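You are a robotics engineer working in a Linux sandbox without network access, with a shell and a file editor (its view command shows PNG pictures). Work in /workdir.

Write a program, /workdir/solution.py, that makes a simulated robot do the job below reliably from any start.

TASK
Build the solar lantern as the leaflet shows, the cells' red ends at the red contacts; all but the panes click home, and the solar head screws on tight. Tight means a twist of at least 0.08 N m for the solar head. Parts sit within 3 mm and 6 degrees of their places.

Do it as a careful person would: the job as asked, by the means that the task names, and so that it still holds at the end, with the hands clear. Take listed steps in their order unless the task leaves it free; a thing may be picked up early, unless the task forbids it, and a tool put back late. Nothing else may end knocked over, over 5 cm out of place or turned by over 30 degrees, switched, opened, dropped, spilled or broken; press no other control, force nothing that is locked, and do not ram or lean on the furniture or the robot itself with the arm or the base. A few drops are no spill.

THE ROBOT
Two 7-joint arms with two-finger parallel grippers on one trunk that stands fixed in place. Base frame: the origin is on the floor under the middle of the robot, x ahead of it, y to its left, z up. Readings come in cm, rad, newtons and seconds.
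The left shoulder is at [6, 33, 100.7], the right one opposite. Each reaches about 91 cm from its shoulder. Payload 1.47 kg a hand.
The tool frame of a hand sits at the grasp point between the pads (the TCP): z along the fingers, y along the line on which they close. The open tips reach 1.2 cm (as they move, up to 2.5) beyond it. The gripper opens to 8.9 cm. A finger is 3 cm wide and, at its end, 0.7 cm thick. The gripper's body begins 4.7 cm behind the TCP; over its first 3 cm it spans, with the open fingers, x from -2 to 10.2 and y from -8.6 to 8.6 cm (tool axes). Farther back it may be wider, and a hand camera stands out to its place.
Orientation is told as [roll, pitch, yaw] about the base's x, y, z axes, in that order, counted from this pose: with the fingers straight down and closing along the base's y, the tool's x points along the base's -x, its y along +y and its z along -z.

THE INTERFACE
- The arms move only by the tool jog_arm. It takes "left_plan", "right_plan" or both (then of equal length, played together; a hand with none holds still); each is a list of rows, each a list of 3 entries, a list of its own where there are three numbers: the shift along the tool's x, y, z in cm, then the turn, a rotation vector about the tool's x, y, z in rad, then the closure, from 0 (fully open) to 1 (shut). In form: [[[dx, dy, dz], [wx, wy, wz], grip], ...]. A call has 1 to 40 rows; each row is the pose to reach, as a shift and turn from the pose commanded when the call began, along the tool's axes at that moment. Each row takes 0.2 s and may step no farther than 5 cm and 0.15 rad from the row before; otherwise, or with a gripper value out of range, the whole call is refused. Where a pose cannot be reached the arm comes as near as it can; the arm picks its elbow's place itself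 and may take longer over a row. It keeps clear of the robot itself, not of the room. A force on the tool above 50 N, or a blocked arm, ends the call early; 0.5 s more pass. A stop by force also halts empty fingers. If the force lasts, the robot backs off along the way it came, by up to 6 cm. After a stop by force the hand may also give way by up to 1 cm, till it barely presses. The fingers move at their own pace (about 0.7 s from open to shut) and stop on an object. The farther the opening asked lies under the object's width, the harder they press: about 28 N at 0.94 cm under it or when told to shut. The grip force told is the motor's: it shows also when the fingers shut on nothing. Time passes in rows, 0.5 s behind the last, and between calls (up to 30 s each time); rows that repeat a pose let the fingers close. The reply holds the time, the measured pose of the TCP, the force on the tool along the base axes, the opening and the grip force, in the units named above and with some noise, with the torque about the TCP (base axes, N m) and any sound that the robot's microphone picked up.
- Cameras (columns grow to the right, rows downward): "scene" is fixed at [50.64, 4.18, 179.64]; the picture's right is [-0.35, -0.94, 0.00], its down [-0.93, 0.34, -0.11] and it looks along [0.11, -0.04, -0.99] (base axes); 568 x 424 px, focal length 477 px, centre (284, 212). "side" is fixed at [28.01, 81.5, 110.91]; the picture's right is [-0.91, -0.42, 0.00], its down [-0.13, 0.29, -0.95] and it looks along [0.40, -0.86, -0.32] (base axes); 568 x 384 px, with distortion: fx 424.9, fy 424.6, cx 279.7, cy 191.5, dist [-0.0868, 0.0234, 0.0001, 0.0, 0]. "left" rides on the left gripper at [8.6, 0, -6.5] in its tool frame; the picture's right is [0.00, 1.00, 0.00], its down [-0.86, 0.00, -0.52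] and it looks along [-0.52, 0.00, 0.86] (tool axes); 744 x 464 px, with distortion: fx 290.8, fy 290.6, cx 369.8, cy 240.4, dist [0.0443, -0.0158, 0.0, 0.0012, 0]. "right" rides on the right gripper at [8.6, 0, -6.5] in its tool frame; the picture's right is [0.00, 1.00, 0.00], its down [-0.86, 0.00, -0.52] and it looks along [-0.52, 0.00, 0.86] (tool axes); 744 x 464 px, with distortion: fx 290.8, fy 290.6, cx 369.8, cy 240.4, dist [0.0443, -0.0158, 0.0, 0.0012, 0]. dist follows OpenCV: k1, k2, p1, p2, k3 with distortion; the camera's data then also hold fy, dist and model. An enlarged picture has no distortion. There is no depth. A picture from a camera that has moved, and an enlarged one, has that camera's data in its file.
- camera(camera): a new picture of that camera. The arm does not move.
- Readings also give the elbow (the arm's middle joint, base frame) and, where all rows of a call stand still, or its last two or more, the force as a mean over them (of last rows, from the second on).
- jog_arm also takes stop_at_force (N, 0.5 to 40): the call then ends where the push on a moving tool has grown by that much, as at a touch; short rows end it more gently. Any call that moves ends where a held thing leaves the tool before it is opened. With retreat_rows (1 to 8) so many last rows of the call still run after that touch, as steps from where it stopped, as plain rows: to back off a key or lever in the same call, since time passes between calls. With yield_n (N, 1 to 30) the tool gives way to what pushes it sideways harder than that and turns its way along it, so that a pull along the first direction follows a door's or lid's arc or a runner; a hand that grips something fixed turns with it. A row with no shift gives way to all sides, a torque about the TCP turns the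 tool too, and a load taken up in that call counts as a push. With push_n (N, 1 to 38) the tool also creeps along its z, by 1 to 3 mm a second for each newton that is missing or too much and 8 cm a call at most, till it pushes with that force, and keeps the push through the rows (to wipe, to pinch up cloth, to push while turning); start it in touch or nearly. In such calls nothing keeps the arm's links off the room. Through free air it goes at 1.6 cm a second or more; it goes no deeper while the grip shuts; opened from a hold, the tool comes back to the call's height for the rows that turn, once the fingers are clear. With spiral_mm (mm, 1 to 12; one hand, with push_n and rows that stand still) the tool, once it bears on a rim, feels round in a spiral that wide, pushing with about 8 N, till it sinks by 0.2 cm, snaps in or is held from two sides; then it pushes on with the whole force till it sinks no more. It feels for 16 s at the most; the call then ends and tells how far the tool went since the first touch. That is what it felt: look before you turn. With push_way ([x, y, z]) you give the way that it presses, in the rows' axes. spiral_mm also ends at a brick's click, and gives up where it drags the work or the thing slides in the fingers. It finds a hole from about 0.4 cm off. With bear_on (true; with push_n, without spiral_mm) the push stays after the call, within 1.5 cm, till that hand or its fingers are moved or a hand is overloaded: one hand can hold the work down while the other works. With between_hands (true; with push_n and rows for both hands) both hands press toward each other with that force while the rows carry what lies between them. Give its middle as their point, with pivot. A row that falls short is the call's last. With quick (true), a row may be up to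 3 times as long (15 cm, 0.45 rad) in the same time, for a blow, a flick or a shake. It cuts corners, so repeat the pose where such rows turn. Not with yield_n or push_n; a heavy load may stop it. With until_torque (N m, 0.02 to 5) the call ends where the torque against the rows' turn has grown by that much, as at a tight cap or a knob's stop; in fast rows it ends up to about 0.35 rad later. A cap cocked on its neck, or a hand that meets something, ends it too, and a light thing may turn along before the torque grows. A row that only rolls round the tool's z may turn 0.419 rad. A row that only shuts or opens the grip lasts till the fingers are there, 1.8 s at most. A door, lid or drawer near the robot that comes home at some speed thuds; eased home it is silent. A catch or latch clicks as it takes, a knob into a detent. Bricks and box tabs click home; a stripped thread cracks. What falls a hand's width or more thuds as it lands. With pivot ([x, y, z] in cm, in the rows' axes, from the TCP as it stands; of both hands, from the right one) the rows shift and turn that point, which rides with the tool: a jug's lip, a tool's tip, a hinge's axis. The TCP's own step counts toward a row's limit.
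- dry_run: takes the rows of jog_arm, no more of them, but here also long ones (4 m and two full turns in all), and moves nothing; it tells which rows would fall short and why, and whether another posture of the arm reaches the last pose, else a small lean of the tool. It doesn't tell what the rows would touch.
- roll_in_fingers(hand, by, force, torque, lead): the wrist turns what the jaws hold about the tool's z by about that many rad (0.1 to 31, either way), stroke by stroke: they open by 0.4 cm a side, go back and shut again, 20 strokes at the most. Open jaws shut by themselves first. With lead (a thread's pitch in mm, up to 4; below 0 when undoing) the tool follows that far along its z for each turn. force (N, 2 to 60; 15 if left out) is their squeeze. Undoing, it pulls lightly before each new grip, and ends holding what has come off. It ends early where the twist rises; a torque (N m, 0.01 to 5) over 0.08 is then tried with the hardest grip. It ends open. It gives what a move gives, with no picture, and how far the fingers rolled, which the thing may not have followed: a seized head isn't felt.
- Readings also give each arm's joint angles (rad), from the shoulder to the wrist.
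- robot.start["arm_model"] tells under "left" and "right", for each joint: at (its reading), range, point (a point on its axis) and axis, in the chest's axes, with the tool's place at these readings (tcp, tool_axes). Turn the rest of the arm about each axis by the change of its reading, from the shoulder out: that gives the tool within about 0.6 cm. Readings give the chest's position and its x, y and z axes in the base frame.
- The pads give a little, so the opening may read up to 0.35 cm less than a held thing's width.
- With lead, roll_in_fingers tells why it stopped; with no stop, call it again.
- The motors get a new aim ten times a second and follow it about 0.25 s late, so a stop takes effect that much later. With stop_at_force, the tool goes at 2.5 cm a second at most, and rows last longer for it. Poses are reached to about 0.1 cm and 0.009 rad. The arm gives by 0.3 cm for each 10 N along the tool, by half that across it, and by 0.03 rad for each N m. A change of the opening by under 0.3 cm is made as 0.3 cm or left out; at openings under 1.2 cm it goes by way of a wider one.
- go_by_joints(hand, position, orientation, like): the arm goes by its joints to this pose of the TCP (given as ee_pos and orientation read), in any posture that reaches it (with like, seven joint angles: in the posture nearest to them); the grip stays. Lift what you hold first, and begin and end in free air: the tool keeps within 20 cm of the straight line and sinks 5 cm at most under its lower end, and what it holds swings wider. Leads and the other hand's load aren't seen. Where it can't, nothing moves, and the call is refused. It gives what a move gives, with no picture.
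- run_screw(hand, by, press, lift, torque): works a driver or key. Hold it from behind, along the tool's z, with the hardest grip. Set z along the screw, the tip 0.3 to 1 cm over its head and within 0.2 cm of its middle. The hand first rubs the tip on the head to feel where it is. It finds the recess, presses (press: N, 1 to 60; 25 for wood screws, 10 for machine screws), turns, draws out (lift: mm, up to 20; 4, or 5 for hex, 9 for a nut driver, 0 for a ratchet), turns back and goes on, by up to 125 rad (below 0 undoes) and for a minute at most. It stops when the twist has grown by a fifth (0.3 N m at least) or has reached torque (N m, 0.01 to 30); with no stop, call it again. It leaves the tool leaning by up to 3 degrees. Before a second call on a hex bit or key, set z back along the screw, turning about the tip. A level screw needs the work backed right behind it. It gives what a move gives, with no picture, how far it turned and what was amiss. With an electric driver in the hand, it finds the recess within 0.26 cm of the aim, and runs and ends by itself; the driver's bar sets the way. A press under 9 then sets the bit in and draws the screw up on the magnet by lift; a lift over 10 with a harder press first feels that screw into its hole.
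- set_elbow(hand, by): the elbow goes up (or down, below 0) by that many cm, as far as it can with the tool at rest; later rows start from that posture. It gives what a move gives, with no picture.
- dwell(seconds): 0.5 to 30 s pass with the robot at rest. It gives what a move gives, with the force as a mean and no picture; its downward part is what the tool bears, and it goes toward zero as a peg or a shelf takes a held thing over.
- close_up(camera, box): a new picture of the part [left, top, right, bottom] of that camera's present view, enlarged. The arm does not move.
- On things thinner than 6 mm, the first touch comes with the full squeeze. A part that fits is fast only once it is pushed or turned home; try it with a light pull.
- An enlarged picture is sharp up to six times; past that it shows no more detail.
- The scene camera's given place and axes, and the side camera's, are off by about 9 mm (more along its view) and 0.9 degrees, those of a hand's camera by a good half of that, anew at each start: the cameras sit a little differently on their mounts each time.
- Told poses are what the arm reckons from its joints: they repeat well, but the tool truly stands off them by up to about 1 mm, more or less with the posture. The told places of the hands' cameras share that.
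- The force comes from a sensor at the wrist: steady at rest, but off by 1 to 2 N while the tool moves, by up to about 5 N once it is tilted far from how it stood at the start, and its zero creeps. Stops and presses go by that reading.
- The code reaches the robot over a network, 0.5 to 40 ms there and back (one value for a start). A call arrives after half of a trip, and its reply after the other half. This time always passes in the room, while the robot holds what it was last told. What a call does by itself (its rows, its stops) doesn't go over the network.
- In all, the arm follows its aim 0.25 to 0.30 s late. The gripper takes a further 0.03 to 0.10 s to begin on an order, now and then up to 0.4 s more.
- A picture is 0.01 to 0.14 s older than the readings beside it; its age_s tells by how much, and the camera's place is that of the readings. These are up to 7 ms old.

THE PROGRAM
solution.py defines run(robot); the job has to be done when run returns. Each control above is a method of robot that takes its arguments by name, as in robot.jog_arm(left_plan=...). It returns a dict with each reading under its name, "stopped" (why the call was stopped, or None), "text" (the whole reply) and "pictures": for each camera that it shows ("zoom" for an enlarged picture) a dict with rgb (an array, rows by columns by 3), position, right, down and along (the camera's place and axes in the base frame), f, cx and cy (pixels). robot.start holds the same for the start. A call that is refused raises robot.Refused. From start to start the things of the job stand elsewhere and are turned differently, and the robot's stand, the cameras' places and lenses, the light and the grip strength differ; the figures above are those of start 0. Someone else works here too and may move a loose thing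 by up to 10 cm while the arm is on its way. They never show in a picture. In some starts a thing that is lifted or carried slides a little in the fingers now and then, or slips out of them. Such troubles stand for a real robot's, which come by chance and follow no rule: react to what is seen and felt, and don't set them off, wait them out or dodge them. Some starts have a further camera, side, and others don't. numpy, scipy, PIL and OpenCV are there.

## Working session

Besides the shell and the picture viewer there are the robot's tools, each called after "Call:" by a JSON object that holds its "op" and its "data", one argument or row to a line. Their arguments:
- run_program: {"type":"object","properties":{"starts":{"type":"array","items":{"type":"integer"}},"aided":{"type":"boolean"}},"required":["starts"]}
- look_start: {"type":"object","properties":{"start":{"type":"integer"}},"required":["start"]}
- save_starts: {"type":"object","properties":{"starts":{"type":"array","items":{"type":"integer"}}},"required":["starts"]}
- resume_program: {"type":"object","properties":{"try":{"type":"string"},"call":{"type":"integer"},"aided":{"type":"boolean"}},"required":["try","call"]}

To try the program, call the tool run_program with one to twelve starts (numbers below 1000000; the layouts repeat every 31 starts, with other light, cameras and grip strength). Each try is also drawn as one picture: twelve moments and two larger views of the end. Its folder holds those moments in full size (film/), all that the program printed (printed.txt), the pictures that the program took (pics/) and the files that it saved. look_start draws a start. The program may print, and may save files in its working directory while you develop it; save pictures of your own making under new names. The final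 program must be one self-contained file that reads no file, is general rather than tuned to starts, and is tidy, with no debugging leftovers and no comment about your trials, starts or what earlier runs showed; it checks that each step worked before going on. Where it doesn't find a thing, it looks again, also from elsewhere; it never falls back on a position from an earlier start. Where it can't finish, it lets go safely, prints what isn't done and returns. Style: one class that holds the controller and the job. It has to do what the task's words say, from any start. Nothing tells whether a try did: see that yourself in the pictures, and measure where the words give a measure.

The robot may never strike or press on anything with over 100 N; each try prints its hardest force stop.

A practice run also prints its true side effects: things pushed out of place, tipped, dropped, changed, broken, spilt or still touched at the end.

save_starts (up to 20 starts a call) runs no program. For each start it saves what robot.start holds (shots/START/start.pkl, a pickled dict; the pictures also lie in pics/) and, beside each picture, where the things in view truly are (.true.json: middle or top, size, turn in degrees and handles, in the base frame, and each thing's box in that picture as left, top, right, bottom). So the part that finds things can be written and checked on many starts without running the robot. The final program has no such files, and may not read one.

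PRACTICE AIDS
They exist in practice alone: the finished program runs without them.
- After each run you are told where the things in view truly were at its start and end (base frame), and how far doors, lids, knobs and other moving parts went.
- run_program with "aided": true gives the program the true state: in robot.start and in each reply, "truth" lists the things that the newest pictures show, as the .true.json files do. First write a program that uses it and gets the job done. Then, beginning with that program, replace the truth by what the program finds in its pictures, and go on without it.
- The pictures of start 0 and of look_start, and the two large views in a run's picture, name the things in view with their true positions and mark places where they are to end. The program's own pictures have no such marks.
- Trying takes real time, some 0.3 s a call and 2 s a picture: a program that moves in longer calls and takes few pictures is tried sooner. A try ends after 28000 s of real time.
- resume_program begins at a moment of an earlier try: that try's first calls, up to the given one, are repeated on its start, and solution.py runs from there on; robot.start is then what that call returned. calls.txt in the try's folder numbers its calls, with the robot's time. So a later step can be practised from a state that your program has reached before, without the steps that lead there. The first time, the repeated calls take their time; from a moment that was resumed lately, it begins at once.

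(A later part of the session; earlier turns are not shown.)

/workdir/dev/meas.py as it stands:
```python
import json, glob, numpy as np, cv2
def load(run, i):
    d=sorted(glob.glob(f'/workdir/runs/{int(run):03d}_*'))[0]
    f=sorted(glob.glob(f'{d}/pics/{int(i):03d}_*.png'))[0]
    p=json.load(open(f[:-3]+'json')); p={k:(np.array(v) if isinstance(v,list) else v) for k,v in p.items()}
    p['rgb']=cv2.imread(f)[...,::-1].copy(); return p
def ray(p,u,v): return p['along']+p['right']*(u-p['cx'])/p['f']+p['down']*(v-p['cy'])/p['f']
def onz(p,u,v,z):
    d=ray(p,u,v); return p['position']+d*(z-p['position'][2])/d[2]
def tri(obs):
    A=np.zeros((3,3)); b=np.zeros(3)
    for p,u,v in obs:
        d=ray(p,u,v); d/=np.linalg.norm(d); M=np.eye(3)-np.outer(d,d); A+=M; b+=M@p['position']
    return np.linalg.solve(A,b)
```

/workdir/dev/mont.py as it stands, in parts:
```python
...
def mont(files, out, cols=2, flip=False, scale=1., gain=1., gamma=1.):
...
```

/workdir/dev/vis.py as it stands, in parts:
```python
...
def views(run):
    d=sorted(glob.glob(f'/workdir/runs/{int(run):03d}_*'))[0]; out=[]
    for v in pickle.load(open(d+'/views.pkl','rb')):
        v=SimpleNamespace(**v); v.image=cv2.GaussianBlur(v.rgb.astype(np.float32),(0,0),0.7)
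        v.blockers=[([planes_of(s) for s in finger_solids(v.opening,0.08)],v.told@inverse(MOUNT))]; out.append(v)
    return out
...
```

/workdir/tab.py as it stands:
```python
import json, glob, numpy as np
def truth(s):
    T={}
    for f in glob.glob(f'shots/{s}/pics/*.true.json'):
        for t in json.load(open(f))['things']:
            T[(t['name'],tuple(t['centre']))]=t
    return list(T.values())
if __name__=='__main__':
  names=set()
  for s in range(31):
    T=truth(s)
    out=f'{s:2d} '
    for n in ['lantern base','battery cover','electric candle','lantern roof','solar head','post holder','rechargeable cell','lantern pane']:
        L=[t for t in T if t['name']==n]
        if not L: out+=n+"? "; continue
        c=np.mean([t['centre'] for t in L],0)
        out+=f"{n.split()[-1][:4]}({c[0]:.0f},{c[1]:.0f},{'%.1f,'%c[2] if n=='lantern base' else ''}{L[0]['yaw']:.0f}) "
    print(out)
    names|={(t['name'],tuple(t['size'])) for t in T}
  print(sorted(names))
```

```bash
cd /workdir; cat dev/xlib.py dev/vis.py dev/e5.py dev/mbase.py; cat mont.py
```

```text
import pickle
np.set_printoptions(precision=3, suppress=True, linewidth=200)
class X(LanternBuilder):
    def __init__(s, robot):
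        super().__init__(robot); s.truth = robot.start.get('truth'); s.views = []; s.verbose = True
    def call(s, control, **a):
        r = super().call(control, **a)
        if r.get('truth'): s.truth = r['truth']
        if control not in ('close_up', 'camera'):
            h = a.get('hand') or ('left' if 'left_plan' in a else 'right')
            known = ('clock', 'left_', 'right_', 'chest', 'left joints', 'right joints')
            extra = [l for l in r['text'].splitlines() if not l.startswith(known)]
            if s.verbose or extra: print(f"{r['clock']:.0f}", control[:4], h[0], np.array(r[h + '_ee_pos']), 'F', r[h + '_ft_force'], 'M', r[h + '_ft_torque'], 'w', r[h + '_grip_width'], r[h + '_grasp_force'], {k: v for k, v in a.items() if 'plan' not in k and k not in ('position', 'like', 'orientation', 'hand')} or '', extra or '')
        else: s.rgb = list(r['pictures'].values())[0]['rgb']
        return r
    def shot(s, tag, hand, pts=None, margin=1., **extra):
        v = s.look(hand, pts, margin)
        s.views.append(dict(tag=tag, hand=hand, told=v.told, pose=v.pose, focal=v.focal, centre=v.centre, rgb=s.rgb, opening=s.opening(hand), tools={h: s.tool(h) for h in HANDS}, truth=s.truth, **extra))
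        return v
    def dump(s): pickle.dump(s.views, open('views.pkl', 'wb'))
    def true(s, name):
        return [shift(*t['centre'][:2], t['foot_top_z'][0]) @ turn(z=np.radians(t['yaw'])) for t in s.truth if t['name'] == name]
    def go(s, hand, goal): return s.follow(hand, s.swing(hand, s.tool(hand), goal))
    def aim(s, P, dist, yaw, pitch=0., off=0.):
        R = turn(z=yaw) @ turn(y=pitch) @ DOWN; a = 0.5434 - off
        return shift(*(np.array(P) - R[:3, :3] @ (np.array([-math.sin(a), 0, math.cos(a)]) * dist + MOUNT[:3, 3]))) @ R
def down(x, y, z, yaw=PI): return shift(x, y, z) @ turn(z=yaw) @ DOWN
FIX8 = {'right': step([0.4631, 0.0354, -0.2959, 0.0026, 0.0012, -0.0028]), 'left': step([0.1685, -0.1362, 0.8025, -0.0014, 0.0063, 0.002])}
import sys, glob, json, pickle
sys.path.insert(0,'/workdir/dev')
import os
for f in sorted(glob.glob('/workdir/src/[ab]_*.py')): exec(compile(open(f).read(), f, 'exec'))
from meas import load
np.set_printoptions(precision=3,suppress=True,linewidth=180)
def mkview(p, fix=np.eye(4)):
    T=np.eye(4); U,_,V=np.linalg.svd(np.c_[p['right'],p['down'],p['along']]); T[:3,:3]=U@V; T[:3,3]=p['position']
    return SimpleNamespace(told=T,pose=T@fix,focal=p['f'],centre=np.array([p['cx'],p['cy']]),rgb=p['rgb'],image=cv2.GaussianBlur(p['rgb'].astype(np.float32),(0,0),0.7),blockers=[])
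def overlay(view, items, up=2, gamma=0.6, blockers=()):
    im=np.clip(255*(view.rgb[...,::-1]/255.)**gamma,0,255).astype(np.uint8)
    im=cv2.resize(im,None,fx=up,fy=up,interpolation=cv2.INTER_CUBIC)
    for model,pose in items:
        e=seen_edges(view,model,pose,[*blockers,*view.blockers])
        if not len(e): continue
        err,merit,_,_=edge_errors(view,e,pose,0.02)
        for (u,v),m in zip(project(view,carry(pose,e[:,:3]))[0],merit):
            cv2.circle(im,(int(((u+.5)*up-.5)*16),int(((v+.5)*up-.5)*16)),14 if up>1 else 8,(0,255,0) if m>0.3 else (0,0,255),-1,cv2.LINE_AA,4)
    return im
def ptri(obs):
    """obs: (view, pose, u, v) -> point in model axes"""
    A=np.zeros((3,3)); b=np.zeros(3)
    for v,T,x,y in obs:
        C=inverse(T)@v.pose; d=C[:3,:3]@np.r_[(np.array([x,y])-v.centre)/v.focal,1]; d/=np.linalg.norm(d); M=np.eye(3)-np.outer(d,d); A+=M; b+=M@C[:3,3]
    return np.linalg.solve(A,b)
def pplane(v,T,x,y,axis,val):
    C=inverse(T)@v.pose; d=C[:3,:3]@np.r_[(np.array([x,y])-v.centre)/v.focal,1]
    return C[:3,3]+d*(val-C[axis,3])/d[axis]
def score(M,views,poses,tol):
    s=0
    for v,T in zip(views,poses):
        e=seen_edges(v,M,T,v.blockers)
        if len(e): s+=(edge_errors(v,e,T,tol)[1]-0.25).sum()
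    return s
def dims(make,par,views,poses,names=None,steps=(0.06,0.03,0.015),refit=None):
    for st in steps:
        for n in names or par:
            c={}
            def f(k):
                if k not in c:
                    try: c[k]=score(make(**{**par,n:par[n]+k*st}),views,poses,max(st,0.015))
                    except Exception as e: c[k]=-1e9
                return c[k]
            k=0
            for it in range(5):
                b=max((k,k-1,k+1),key=f)
                if b==k: break
                k=b
            par[n]=round(par[n]+k*st,3)
        M=make(**par)
        if refit is not None: poses[:]=[fine_fit([v],M,T,T,refit)[0] for v,T in zip(views,poses)]
        print(par)
    return par
_a=0.5434
MOUNT=np.eye(4); MOUNT[:3,:3]=np.array([[0,1,0],[-np.cos(_a),0,-np.sin(_a)],[-np.sin(_a),0,np.cos(_a)]]).T; MOUNT[:3,3]=8.64,0,-6.5
def undist(p):
    if 'dist' not in p: return p
    K=np.array([[p['f'],0,p['cx']],[0,p['fy'],p['cy']],[0,0,1]]); K2=K.copy(); K2[1,1]=p['f']
    q=dict(p); q['rgb']=cv2.undistort(p['rgb'],K,np.array(p['dist']),None,K2); return q
FIX8={'right':step([0.4631,0.0354,-0.2959,0.0026,0.0012,-0.0028]),'left':step([0.1685,-0.1362,0.8025,-0.0014,0.0063,0.002])}
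def views(run):
    d=sorted(glob.glob(f'/workdir/runs/{int(run):03d}_*'))[0]; out=[]
    for v in pickle.load(open(d+'/views.pkl','rb')):
        v=SimpleNamespace(**v); v.image=cv2.GaussianBlur(v.rgb.astype(np.float32),(0,0),0.7)
        v.blockers=[([planes_of(s) for s in finger_solids(v.opening,0.08)],v.told@inverse(MOUNT))]; out.append(v)
    return out
def true(v,name): return [shift(*t['centre'][:2], t['foot_top_z'][0]) @ turn(z=np.radians(t['yaw'])) for t in v.truth if t['name'] == name]
import mont
def run(robot):
    s = X(robot); s.mount_error = dict(FIX8)
    try: job(s)
    finally: s.dump()
def job(s):
    N = ['lantern base','battery cover','electric candle','lantern roof','solar head','corner post','rechargeable cell','lantern pane']
    T = {n: s.true(n) for n in N}
    s.set_posture('left', down(45, 28, 105)); s.set_posture('right', down(45, -28, 105))
    def views(hand, tag, P, r, d, yaws):
        for yaw in yaws:
            g = s.aim(P, d, yaw, 0, 0.1)
            if s.posture(hand, g) is None: print('skip', tag, yaw); continue
            s.go(hand, g); s.shot(tag, hand, [P], r)
    s.verbose = False
    c = lambda n, dz: np.mean([t[:3, 3] for t in T[n]], 0) + [0, 0, dz]
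    views('right', 'rack', c('lantern pane', 4), 11, 30, (PI / 2, PI * .8, -PI / 2))
    views('right', 'holder', c('corner post', 5), 11, 30, (-PI / 2, PI, PI / 2))
    views('right', 'candle', c('electric candle', 1.7), 4, 30, (PI / 2, PI * .8, -PI / 2))
    s.go('right', down(45, -28, 105))
    views('left', 'cover', c('battery cover', 1), 5.5, 26, (PI / 2, PI, -PI / 2))
    views('left', 'cells', c('rechargeable cell', .5), 6, 24, (-PI / 2, PI, PI / 2))
    views('left', 'head', c('solar head', 1), 3.5, 24, (PI / 2, PI, -PI / 2))
    views('left', 'roof', c('lantern roof', 2), 9, 28, (-PI / 2, -PI / 4, PI / 2, PI / 4))
    s.verbose = True
    def spy(hand, P, r, tag, el=0., d=30):
        side = 1 if hand == 'left' else -1
        s.go(hand, s.aim(P, d, -side * PI / 2, -PI / 2 + 0.5434 + el)); s.shot(tag, hand, [P], r)
    def take(hand, G, w, lift):
        s.fingers(hand, w); s.go(hand, shift(z=max(100 - G[2, 3], 0)) @ G); s.glide(hand, shift(z=3) @ G); s.glide(hand, G, 1); s.fingers(hand, 0); s.fingers(hand, 0)
        s.glide(hand, shift(z=3) @ G, 1); s.glide(hand, shift(z=lift) @ G)
    def back(hand, G, w, lift):
        s.go(hand, shift(z=lift) @ G); s.glide(hand, shift(z=2.5) @ G); s.glide(hand, G, .5, stop_at_force=5); s.fingers(hand, w); s.glide(hand, shift(z=lift) @ G)
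    s.go('left', down(45, 28, 108))
    p = T['corner post'][0]; G = down(*p[:2, 3], 86.7, heading(p) - PI / 2)
    take('right', G, 3, 16); s.shot('post_own', 'right', carry(s.tool('right'), [[0, 0, -1], [0, 0, 12]]))
    H = down(46, -10, 112); s.go('right', H)
    spy('left', [46, -10, 106], 7, 'post_side'); spy('left', [46, -10, 101], 2, 'post_tip', -0.3, 24)
    s.go('left', down(45, 28, 108)); back('right', G, 3, 16)
    p = T['lantern pane'][0]; G = down(*p[:2, 3], 84.2, heading(p) + PI)
    take('right', G, 2, 16); s.shot('pane_own', 'right', carry(s.tool('right'), [[4, 0, -1], [-4, 0, 10], [4, 0, 10]]))
    s.go('right', H); spy('left', [46, -10, 107], 6, 'pane_side'); s.go('left', down(45, 28, 108)); back('right', G, 2, 16)
    s.go('right', down(45, -28, 108))
    for n, z, w, r in (('lantern roof', 80.0 - 1.6 + 2.3, 7, 8), ('solar head', 76.6, 7.5, 4), ('battery cover', 76.95, 4.5, 5)):
        p = T[n][0]; G = down(*p[:2, 3], z, PI)
        s.fingers('left', w); take('left', G, w, 15); s.shot(n + '_own', 'left', carry(s.tool('left'), [[0, 0, 3]]), r)
        s.go('left', shift(48, 10, 108) @ turn(x=-0.7) @ turn(z=PI) @ DOWN); P = carry(s.tool('left'), [0, 0, 3])
        spy('right', P, r, n + '_under', -0.3, 28); s.go('left', down(48, 10, 108)); spy('right', [48, 10, 105], r, n + '_side', 0, 28)
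        s.go('right', down(45, -28, 108)); back('left', G, w, 15)
from vis import *
par=dict(top=5.6,well=3.83,hole=4.6,hh=0.58,floor=1.6,ledge=3.45,lz=3.3,cx0=2.6,cx1=3.35,cy=1.6,ch=0.7,cz=2.86,gx=2.1,gy=0.92,gh=0.13,gw=0.15,gz=2.26,foot=6.4,fz=0.65,fr=5.75,frz=1.2,H=3.6)
def base(top,well,hole,hh,floor,ledge,lz,cx0,cx1,cy,ch,cz,gx,gy,gh,gw,gz,foot,fz,fr,frz,H):
    S=[block([(foot,foot,0),(foot,foot,fz),(fr,fr,frz)]),box(well,well,0,floor)]
    for k in range(4):
        Q=turn(z=k*PI/2)
        a,b=hole-hh,hole+hh
        def bx(x0,x1,y0,y1,z0,z1): return carry(Q,box((x1-x0)/2,(y1-y0)/2,z0,z1,(x0+x1)/2,(y0+y1)/2))
        S+=[bx(well,top,-a,a,0,H),bx(b,top,-top,top,0,H)]
    for s in (1,-1):
        S.append(box((well-ledge)/2,well,floor,lz,s*(well+ledge)/2))
        for t in (1,-1):
            S.append(box((cx1-cx0)/2,ch,floor,cz,s*(cx0+cx1)/2,t*cy))
            for u in (1,-1): S.append(box(gw,gh,floor,gz,s*gx,t*cy+u*gy))
    return wire_model(S)
if __name__=='__main__':
    M=base(**par); V=[];P=[]
    for i in (10,13,15,18,21):
        v=mkview(load(5,i)); T0=shift(58.5,-1.7,74)@turn(z=np.radians(-93))
        T=rough_fit(v,M,T0,[1,1,.4,.02,.02,.05]); T,s=fine_fit([v],M,T,T0,[1,1,1,.1,.1,.1]); V.append(v);P.append(T)
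    dims(base,par,V,P,[n for n in par if n not in('foot','H')],steps=(0.04,0.02,0.01),refit=[1,1,1,.1,.1,.1])
    for T in P: print(six_of(T))
    M=base(**par)
    cv2.imwrite('/workdir/view/m.png',overlay(V[4],[(M,P[4])]))
import sys, cv2, numpy as np
def mont(files, out, cols=2, flip=False, scale=1., gain=1., gamma=1.):
    ims=[]
    for f in files:
        im=cv2.imread(f) if isinstance(f,str) else f
        if flip: im=im[::-1,::-1].copy()
        if gamma!=1 or gain!=1: im=np.clip(255*(im/255.*gain)**gamma,0,255).astype(np.uint8)
        im=cv2.resize(im,(int(744*scale),int(464*scale)),interpolation=cv2.INTER_AREA if scale<1 else cv2.INTER_CUBIC)
        if isinstance(f,str): cv2.putText(im,f.split('/')[-1][:-4],(4,16),0,0.5,(0,255,255),1)
        ims.append(im)
    while len(ims)%cols: ims.append(np.zeros_like(ims[0]))
    cv2.imwrite(out,np.vstack([np.hstack(ims[i:i+cols]) for i in range(0,len(ims),cols)]))
if __name__=='__main__':
    import argparse, glob
    a=argparse.ArgumentParser(); a.add_argument('run'); a.add_argument('ids',nargs='+'); a.add_argument('-c',type=int,default=2); a.add_argument('-f',action='store_true'); a.add_argument('-s',type=float,default=1); a.add_argument('-g',type=float,default=1); a.add_argument('-o',default='view/m.png')
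    a=a.parse_args()
    d=sorted(glob.glob(f'runs/{int(a.run):03d}_*'))[0]
    mont([sorted(glob.glob(f'{d}/pics/{int(i):03d}_*.png'))[0] for i in a.ids],a.o,a.c,a.f,a.s,gamma=a.g)
```

```bash
cd /workdir; python3 tab.py; cat shots/8/pics/*scene.true.json | head -c 3500
```

```text
 0 base(79,-5,75.8,166) cove(64,9,-57) cand(80,-19,23) roof(76,35,-89) head(58,39,155) hold(56,-19,-88) cell(71,21,-86) pane(69,-29,-2) 
 1 base(68,3,75.8,-153) cove(54,5,92) cand(70,-16,-18) roof(73,23,71) head(59,37,74) hold(50,-20,-94) cell(58,21,-113) pane(63,-30,-7) 
 2 base(69,-10,75.8,-92) cove(56,-6,141) cand(83,-13,156) roof(72,8,9) head(60,22,0) hold(56,-36,-88) cell(58,6,-80) pane(72,-37,34) 
 3 base(72,-3,75.8,-128) cove(54,4,-93) cand(57,-9,-99) roof(72,15,19) head(60,35,47) hold(52,-30,-84) cell(55,15,-76) pane(70,-30,-15) 
 4 base(66,5,75.8,-136) cove(46,-6,-20) cand(47,24,-116) roof(62,23,95) head(49,36,-165) hold(53,-34,-98) cell(47,13,-88) pane(64,-22,-1) 
 5 base(73,-7,75.8,-119) cove(58,1,33) cand(78,9,-25) roof(76,25,-13) head(64,24,177) hold(57,-25,-90) cell(60,14,-88) pane(70,-28,-10) 
 6 base(65,-8,75.8,-4) cove(47,5,-77) cand(66,14,-95) roof(68,30,73) head(49,32,111) hold(48,-26,-74) cell(52,19,-85) pane(68,-29,11) 
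 7 base(68,-7,75.8,-7) cove(48,-3,118) cand(55,12,67) roof(68,22,105) head(63,9,-161) hold(51,-30,-52) cell(47,18,-76) pane(67,-28,-1) 
 8 base(58,-2,75.8,-93) cove(45,-2,65) cand(58,-14,9) roof(70,15,94) head(58,30,175) hold(47,-24,-89) cell(48,19,-107) pane(58,-27,1) 
 9 base(68,8,75.8,-25) cove(51,-5,-77) cand(62,-9,69) roof(69,35,-13) head(52,23,119) hold(51,-29,-92) cell(52,12,-86) pane(62,-26,-1) 
10 base(62,-6,75.8,79) cove(45,6,167) cand(45,-10,-18) roof(64,15,-26) head(64,29,-93) post holder? cell(46,16,-81) pane(61,-30,-9) 
11 base(55,1,75.8,55) cove(41,-1,-89) cand(39,-10,-97) roof(58,25,-115) head(42,26,-18) post holder? cell(40,12,-91) pane(59,-26,-5) 
12 base(52,-9,75.8,-12) cove(36,-0,-2) cand(56,5,-51) roof(61,20,-78) head(38,27,-74) hold(36,-29,-90) cell(37,15,-101) pane(51,-31,10) 
13 base(67,-6,75.8,-46) cove(68,37,64) cand(54,-4,78) roof(73,15,-63) head(51,30,107) post holder? cell(58,18,-61) pane(74,-30,17) 
14 base(69,-6,75.8,61) cove(54,0,19) cand(68,7,176) roof(70,18,-2) head(54,30,-75) hold(51,-23,-85) cell(53,12,-76) pane(65,-29,-28) 
15 base(68,2,75.8,108) cove(53,5,-176) cand(50,-11,175) roof(75,22,-122) head(57,32,-102) post holder? cell(60,21,-97) pane(71,-20,-13) 
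16 base(71,-6,75.8,-90) cove(57,-10,144) cand(80,-18,-97) roof(75,24,149) head(75,8,140) hold(61,-34,-98) cell(59,7,-86) pane(74,-33,10) 
17 base(69,3,75.8,-1) cove(53,-3,163) cand(69,-9,-127) roof(56,32,-111) head(43,33,28) hold(51,-28,-84) cell(53,17,-83) pane(66,-29,14) 
18 base(76,-2,75.8,-131) cove(57,-5,-65) cand(69,-42,-69) roof(79,17,-159) head(58,30,158) hold(56,-30,-84) cell(63,19,-69) pane(68,-25,8) 
19 base(74,-0,75.8,82) cove(58,-6,-166) cand(57,0,-41) roof(68,24,-39) head(52,19,53) post holder? cell(53,9,-90) pane(65,-23,-18) 
20 base(71,8,75.8,123) cove(52,-3,154) cand(74,-11,-109) roof(70,28,-126) head(54,38,-98) post holder? cell(55,17,-94) pane(68,-29,-23) 
21 base(74,0,75.8,-99) cove(57,-11,-169) cand(82,-14,-96) roof(74,20,-153) head(58,28,-7) hold(56,-28,-93) cell(59,14,-100) pane(68,-29,9) 
22 base(58,2,75.8,-170) cove(43,0,-62) cand(41,-11,27) roof(64,27,-151) head(46,23,-95) post holder? cell(38,14,-103) pane(56,-18,17) 
23 base(69,0,75.8,106) cove(54,-7,-168) cand(76,-16,-143) roof(84,18,5) head(68,28,31) hold(58,-28,-93) cell(53,12,-122) pane(71,-35,5) 
24 base(65,3,75.8,-94) cove(45,0,150) cand(54,-5,84) roof(63,29,-151) head(48,26,172) post holder? cell(49,15,-103) pane(62,-27,29) 
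25 base(66,-3,75.8,155) cove(63,30,159) cand(80,8,122) roof(80,23,94) head(72,12,-180) post holder? cell(61,15,-58) pane(71,-23,-15) 
26 base(64,-4,75.8,-96) cove(49,-10,107) cand(68,-20,0) roof(69,14,-87) head(52,25,44) post holder? cell(49,11,-72) pane(60,-33,2) 
27 base(64,2,75.8,-68) cove(46,8,-147) cand(66,-13,180) roof(64,22,-87) head(50,36,173) hold(50,-30,-107) cell(50,19,-100) pane(66,-27,-16) 
28 base(69,-8,75.8,-171) cove(55,-1,12) cand(44,-3,-101) roof(69,30,56) head(68,12,5) post holder? cell(52,15,-58) pane(61,-28,22) 
29 base(79,4,75.8,-61) cove(63,-1,-111) cand(80,-15,-61) roof(74,29,-70) head(59,33,-176) post holder? cell(62,13,-99) pane(74,-31,6) 
30 base(68,-1,75.8,-86) cove(52,-4,0) cand(50,-40,5) roof(66,18,54) head(51,34,-11) post holder? cell(49,9,-105) pane(59,-25,-13) 
[('battery cover', (7.5, 7.5, 1.9)), ('cell rest', (7.2, 8.4, 0.8)), ('corner post', (1.6, 1.6, 12.1)), ('electric candle', (3.4, 3.4, 7.1)), ('lantern base', (12.8, 12.8, 3.6)), ('lantern pane', (8.2, 0.3, 10.2)), ('lantern roof', (12.0, 12.0, 6.0)), ('post holder', (20.0, 5.6, 2.2)), ('rechargeable cell', (5.0, 1.4, 1.4)), ('solar head', (5.4, 5.4, 2.2))]
{"time_s": 0.0, "things": [{"name": "lantern base", "centre": [58.5, -1.7, 75.8], "size": [12.8, 12.8, 3.6], "yaw": -93.0, "tilt": 0, "foot_top_z": [74.0, 77.6], "box": [254, 145, 338, 224]}, {"name": "lantern pane", "centre": [58.1, -20.7, 79.6], "size": [8.2, 0.3, 10.2], "yaw": 1.0, "tilt": 2, "foot_top_z": [74.5, 84.7], "box": [329, 236, 372, 269]}, {"name": "lantern pane", "centre": [58.2, -25.1, 79.6], "size": [8.2, 0.3, 10.2], "yaw": 1.0, "tilt": 2, "foot_top_z": [74.5, 84.7], "box": [342, 256, 386, 288]}, {"name": "lantern pane", "centre": [58.2, -29.5, 79.6], "size": [8.2, 0.3, 10.2], "yaw": 1.0, "tilt": 2, "foot_top_z":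 [74.5, 84.7], "box": [356, 277, 400, 307]}, {"name": "lantern pane", "centre": [58.3, -33.9, 79.6], "size": [8.2, 0.3, 10.2], "yaw": 1.0, "tilt": 2, "foot_top_z": [74.5, 84.7], "box": [370, 296, 417, 327]}, {"name": "rechargeable cell", "centre": [45.5, 19.6, 75.2], "size": [5.0, 1.4, 1.4], "yaw": -107.0, "tilt": 0, "foot_top_z": [74.5, 75.9], "box": [185, 124, 196, 147]}, {"name": "rechargeable cell", "centre": [49.5, 18.4, 75.2], "size": [5.0, 1.4, 1.4], "yaw": -107.0, "tilt": 0, "foot_top_z": [74.5, 75.9], "box": [204, 120, 215, 143]}, {"name": "battery cover", "centre": [45.2, -2.2, 74.9], "size": [7.5, 7.5, 1.9], "yaw": 65.0, "tilt": 0, "foot_top_z": [74.0, 75.9], "box": [223, 200, 263, 240]}, {"name": "electric candle", "centre": [58.1, -13.8, 75.7], "size": [3.4, 3.4, 7.1], "yaw": 9.0, "tilt": 90, "foot_top_z": [74.0, 77.4], "box": [308, 219, 340, 248]}, {"name": "corner post", "centre": [46.5, -16.5, 80.6], "size": [1.6, 1.6, 12.1], "yaw": -89.0, "tilt": 0, "foot_top_z": [74.6, 86.7], "box": [280, 255, 293, 272]}, {"name": "corner post", "centre": [46.6, -21.3, 80.6], "size": [1.6, 1.6, 12.1], "yaw": -89.0, "tilt": 0, "foot_top_z": [74.6, 86.7]}, {"name": "corner post", "centre": [46.6, -26.1, 80.6], "size": [1.6, 1.6, 12.1], "yaw": -89.0, "tilt": 0, "foot_top_z": [74.6, 86.7]}, {"name": "corner post", "centre": [46.7, -30.9, 80.6], "size": [1.6, 1.6, 12.1], "yaw": -89.0, "tilt": 0, "foot_top_z": [74.6, 86.7], "box": [323, 325, 341, 341]}, {"name": "lantern roof", "centre": [69.7, 15.3, 77.0], "size": [12.0, 12.0, 6.0], "yaw": 94.0, "tilt": 0, "foot_top_z": [74.0, 80.0], "box": [258, 64, 333, 133]}, {"name": "solar head", "centre": [57.7, 30.2, 75.1], "size": [5.4, 5.4, 2.2], "yaw": 175.0, "tilt": 0, "foot_top_z": [74.0, 76.2], "box": [202, 61, 227, 87]}, {"name":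 "post holder", "centre": [46.6, -23.7, 75.1], "size": [20.0, 5.6, 2.2], "yaw": -89.0, "tilt": 0, "foot_top_z": [74.0, 76.2], "box": [272, 253, 349, 357]}]}
```

View /workdir/start0/pics/000_scene.png

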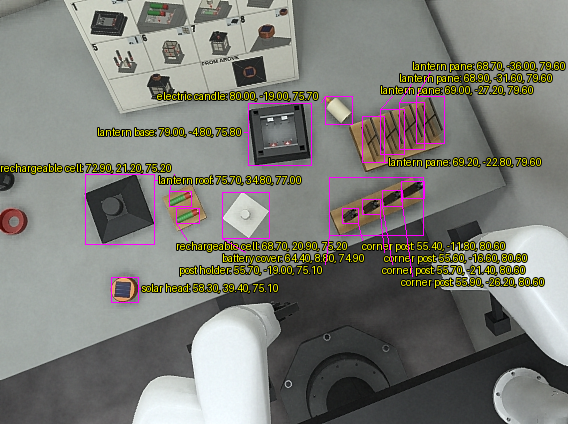

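```bash
cd /workdir/dev; cat > show.py <<'E'
from vis import *
def show(V,ids,cols=2,gamma=.7,scale=1.):
    ims=[]
    for i in ids:
        im=np.clip(255*(V[i].rgb[...,::-1]/255.)**gamma,0,255).astype(np.uint8).copy()
        cv2.putText(im,f'{i} {V[i].tag}',(4,16),0,0.5,(0,255,255),1); ims.append(im)
    mont.mont(ims,'/workdir/view/m.png',cols,scale=scale)
if __name__=='__main__':
    show(views(sys.argv[1]),[int(a) for a in sys.argv[2:]])
E
python3 show.py 7 0 1 2 3 4 5
```

```text
(no output)
```

View /workdir/view/m.png

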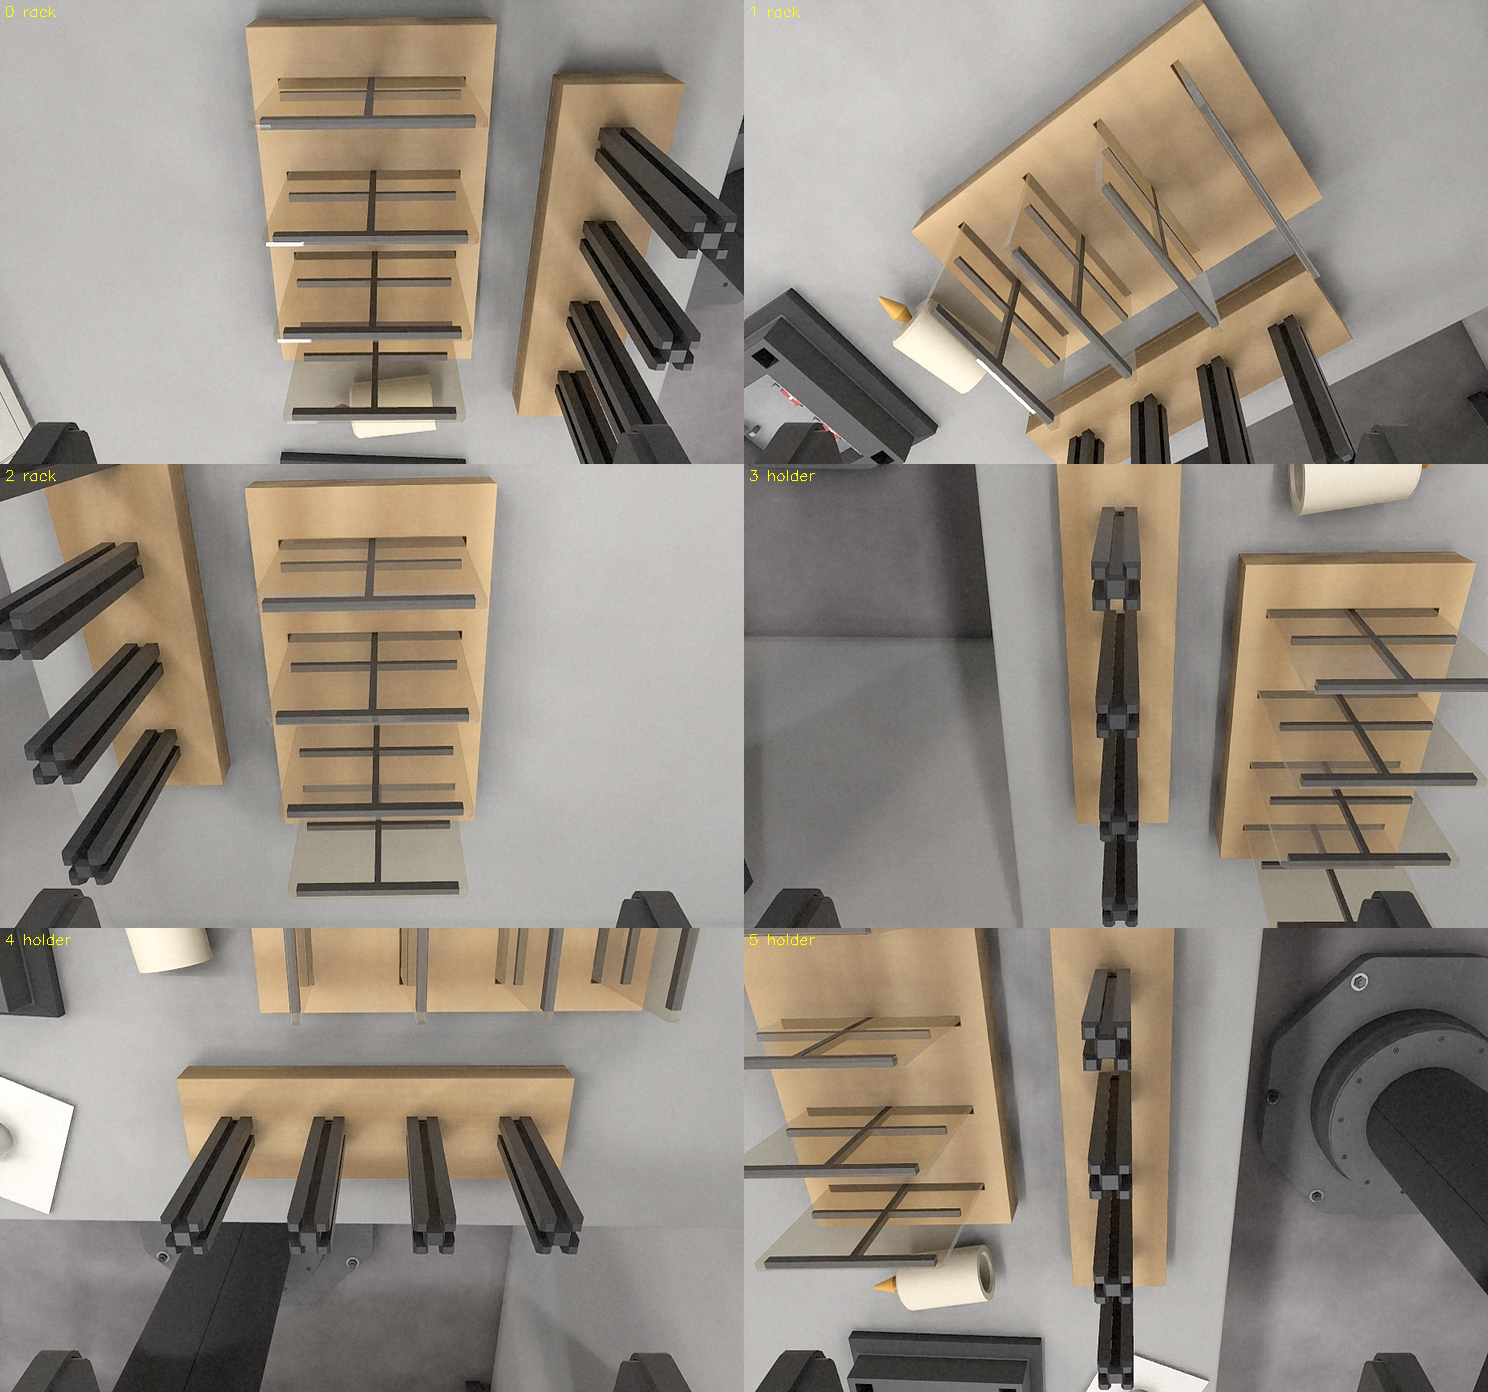

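```bash
cd /workdir/dev; python3 show.py 7 22 23 24 25 26 8; cp ../view/m.png ../view/m1.png;  python3 show.py 7 27 28 29 30 31 32; cp ../view/m.png ../view/m2.png; python3 show.py 7 33 34 35 6 7 13; cp ../view/m.png ../view/m3.png
```

```text
(no output)
```

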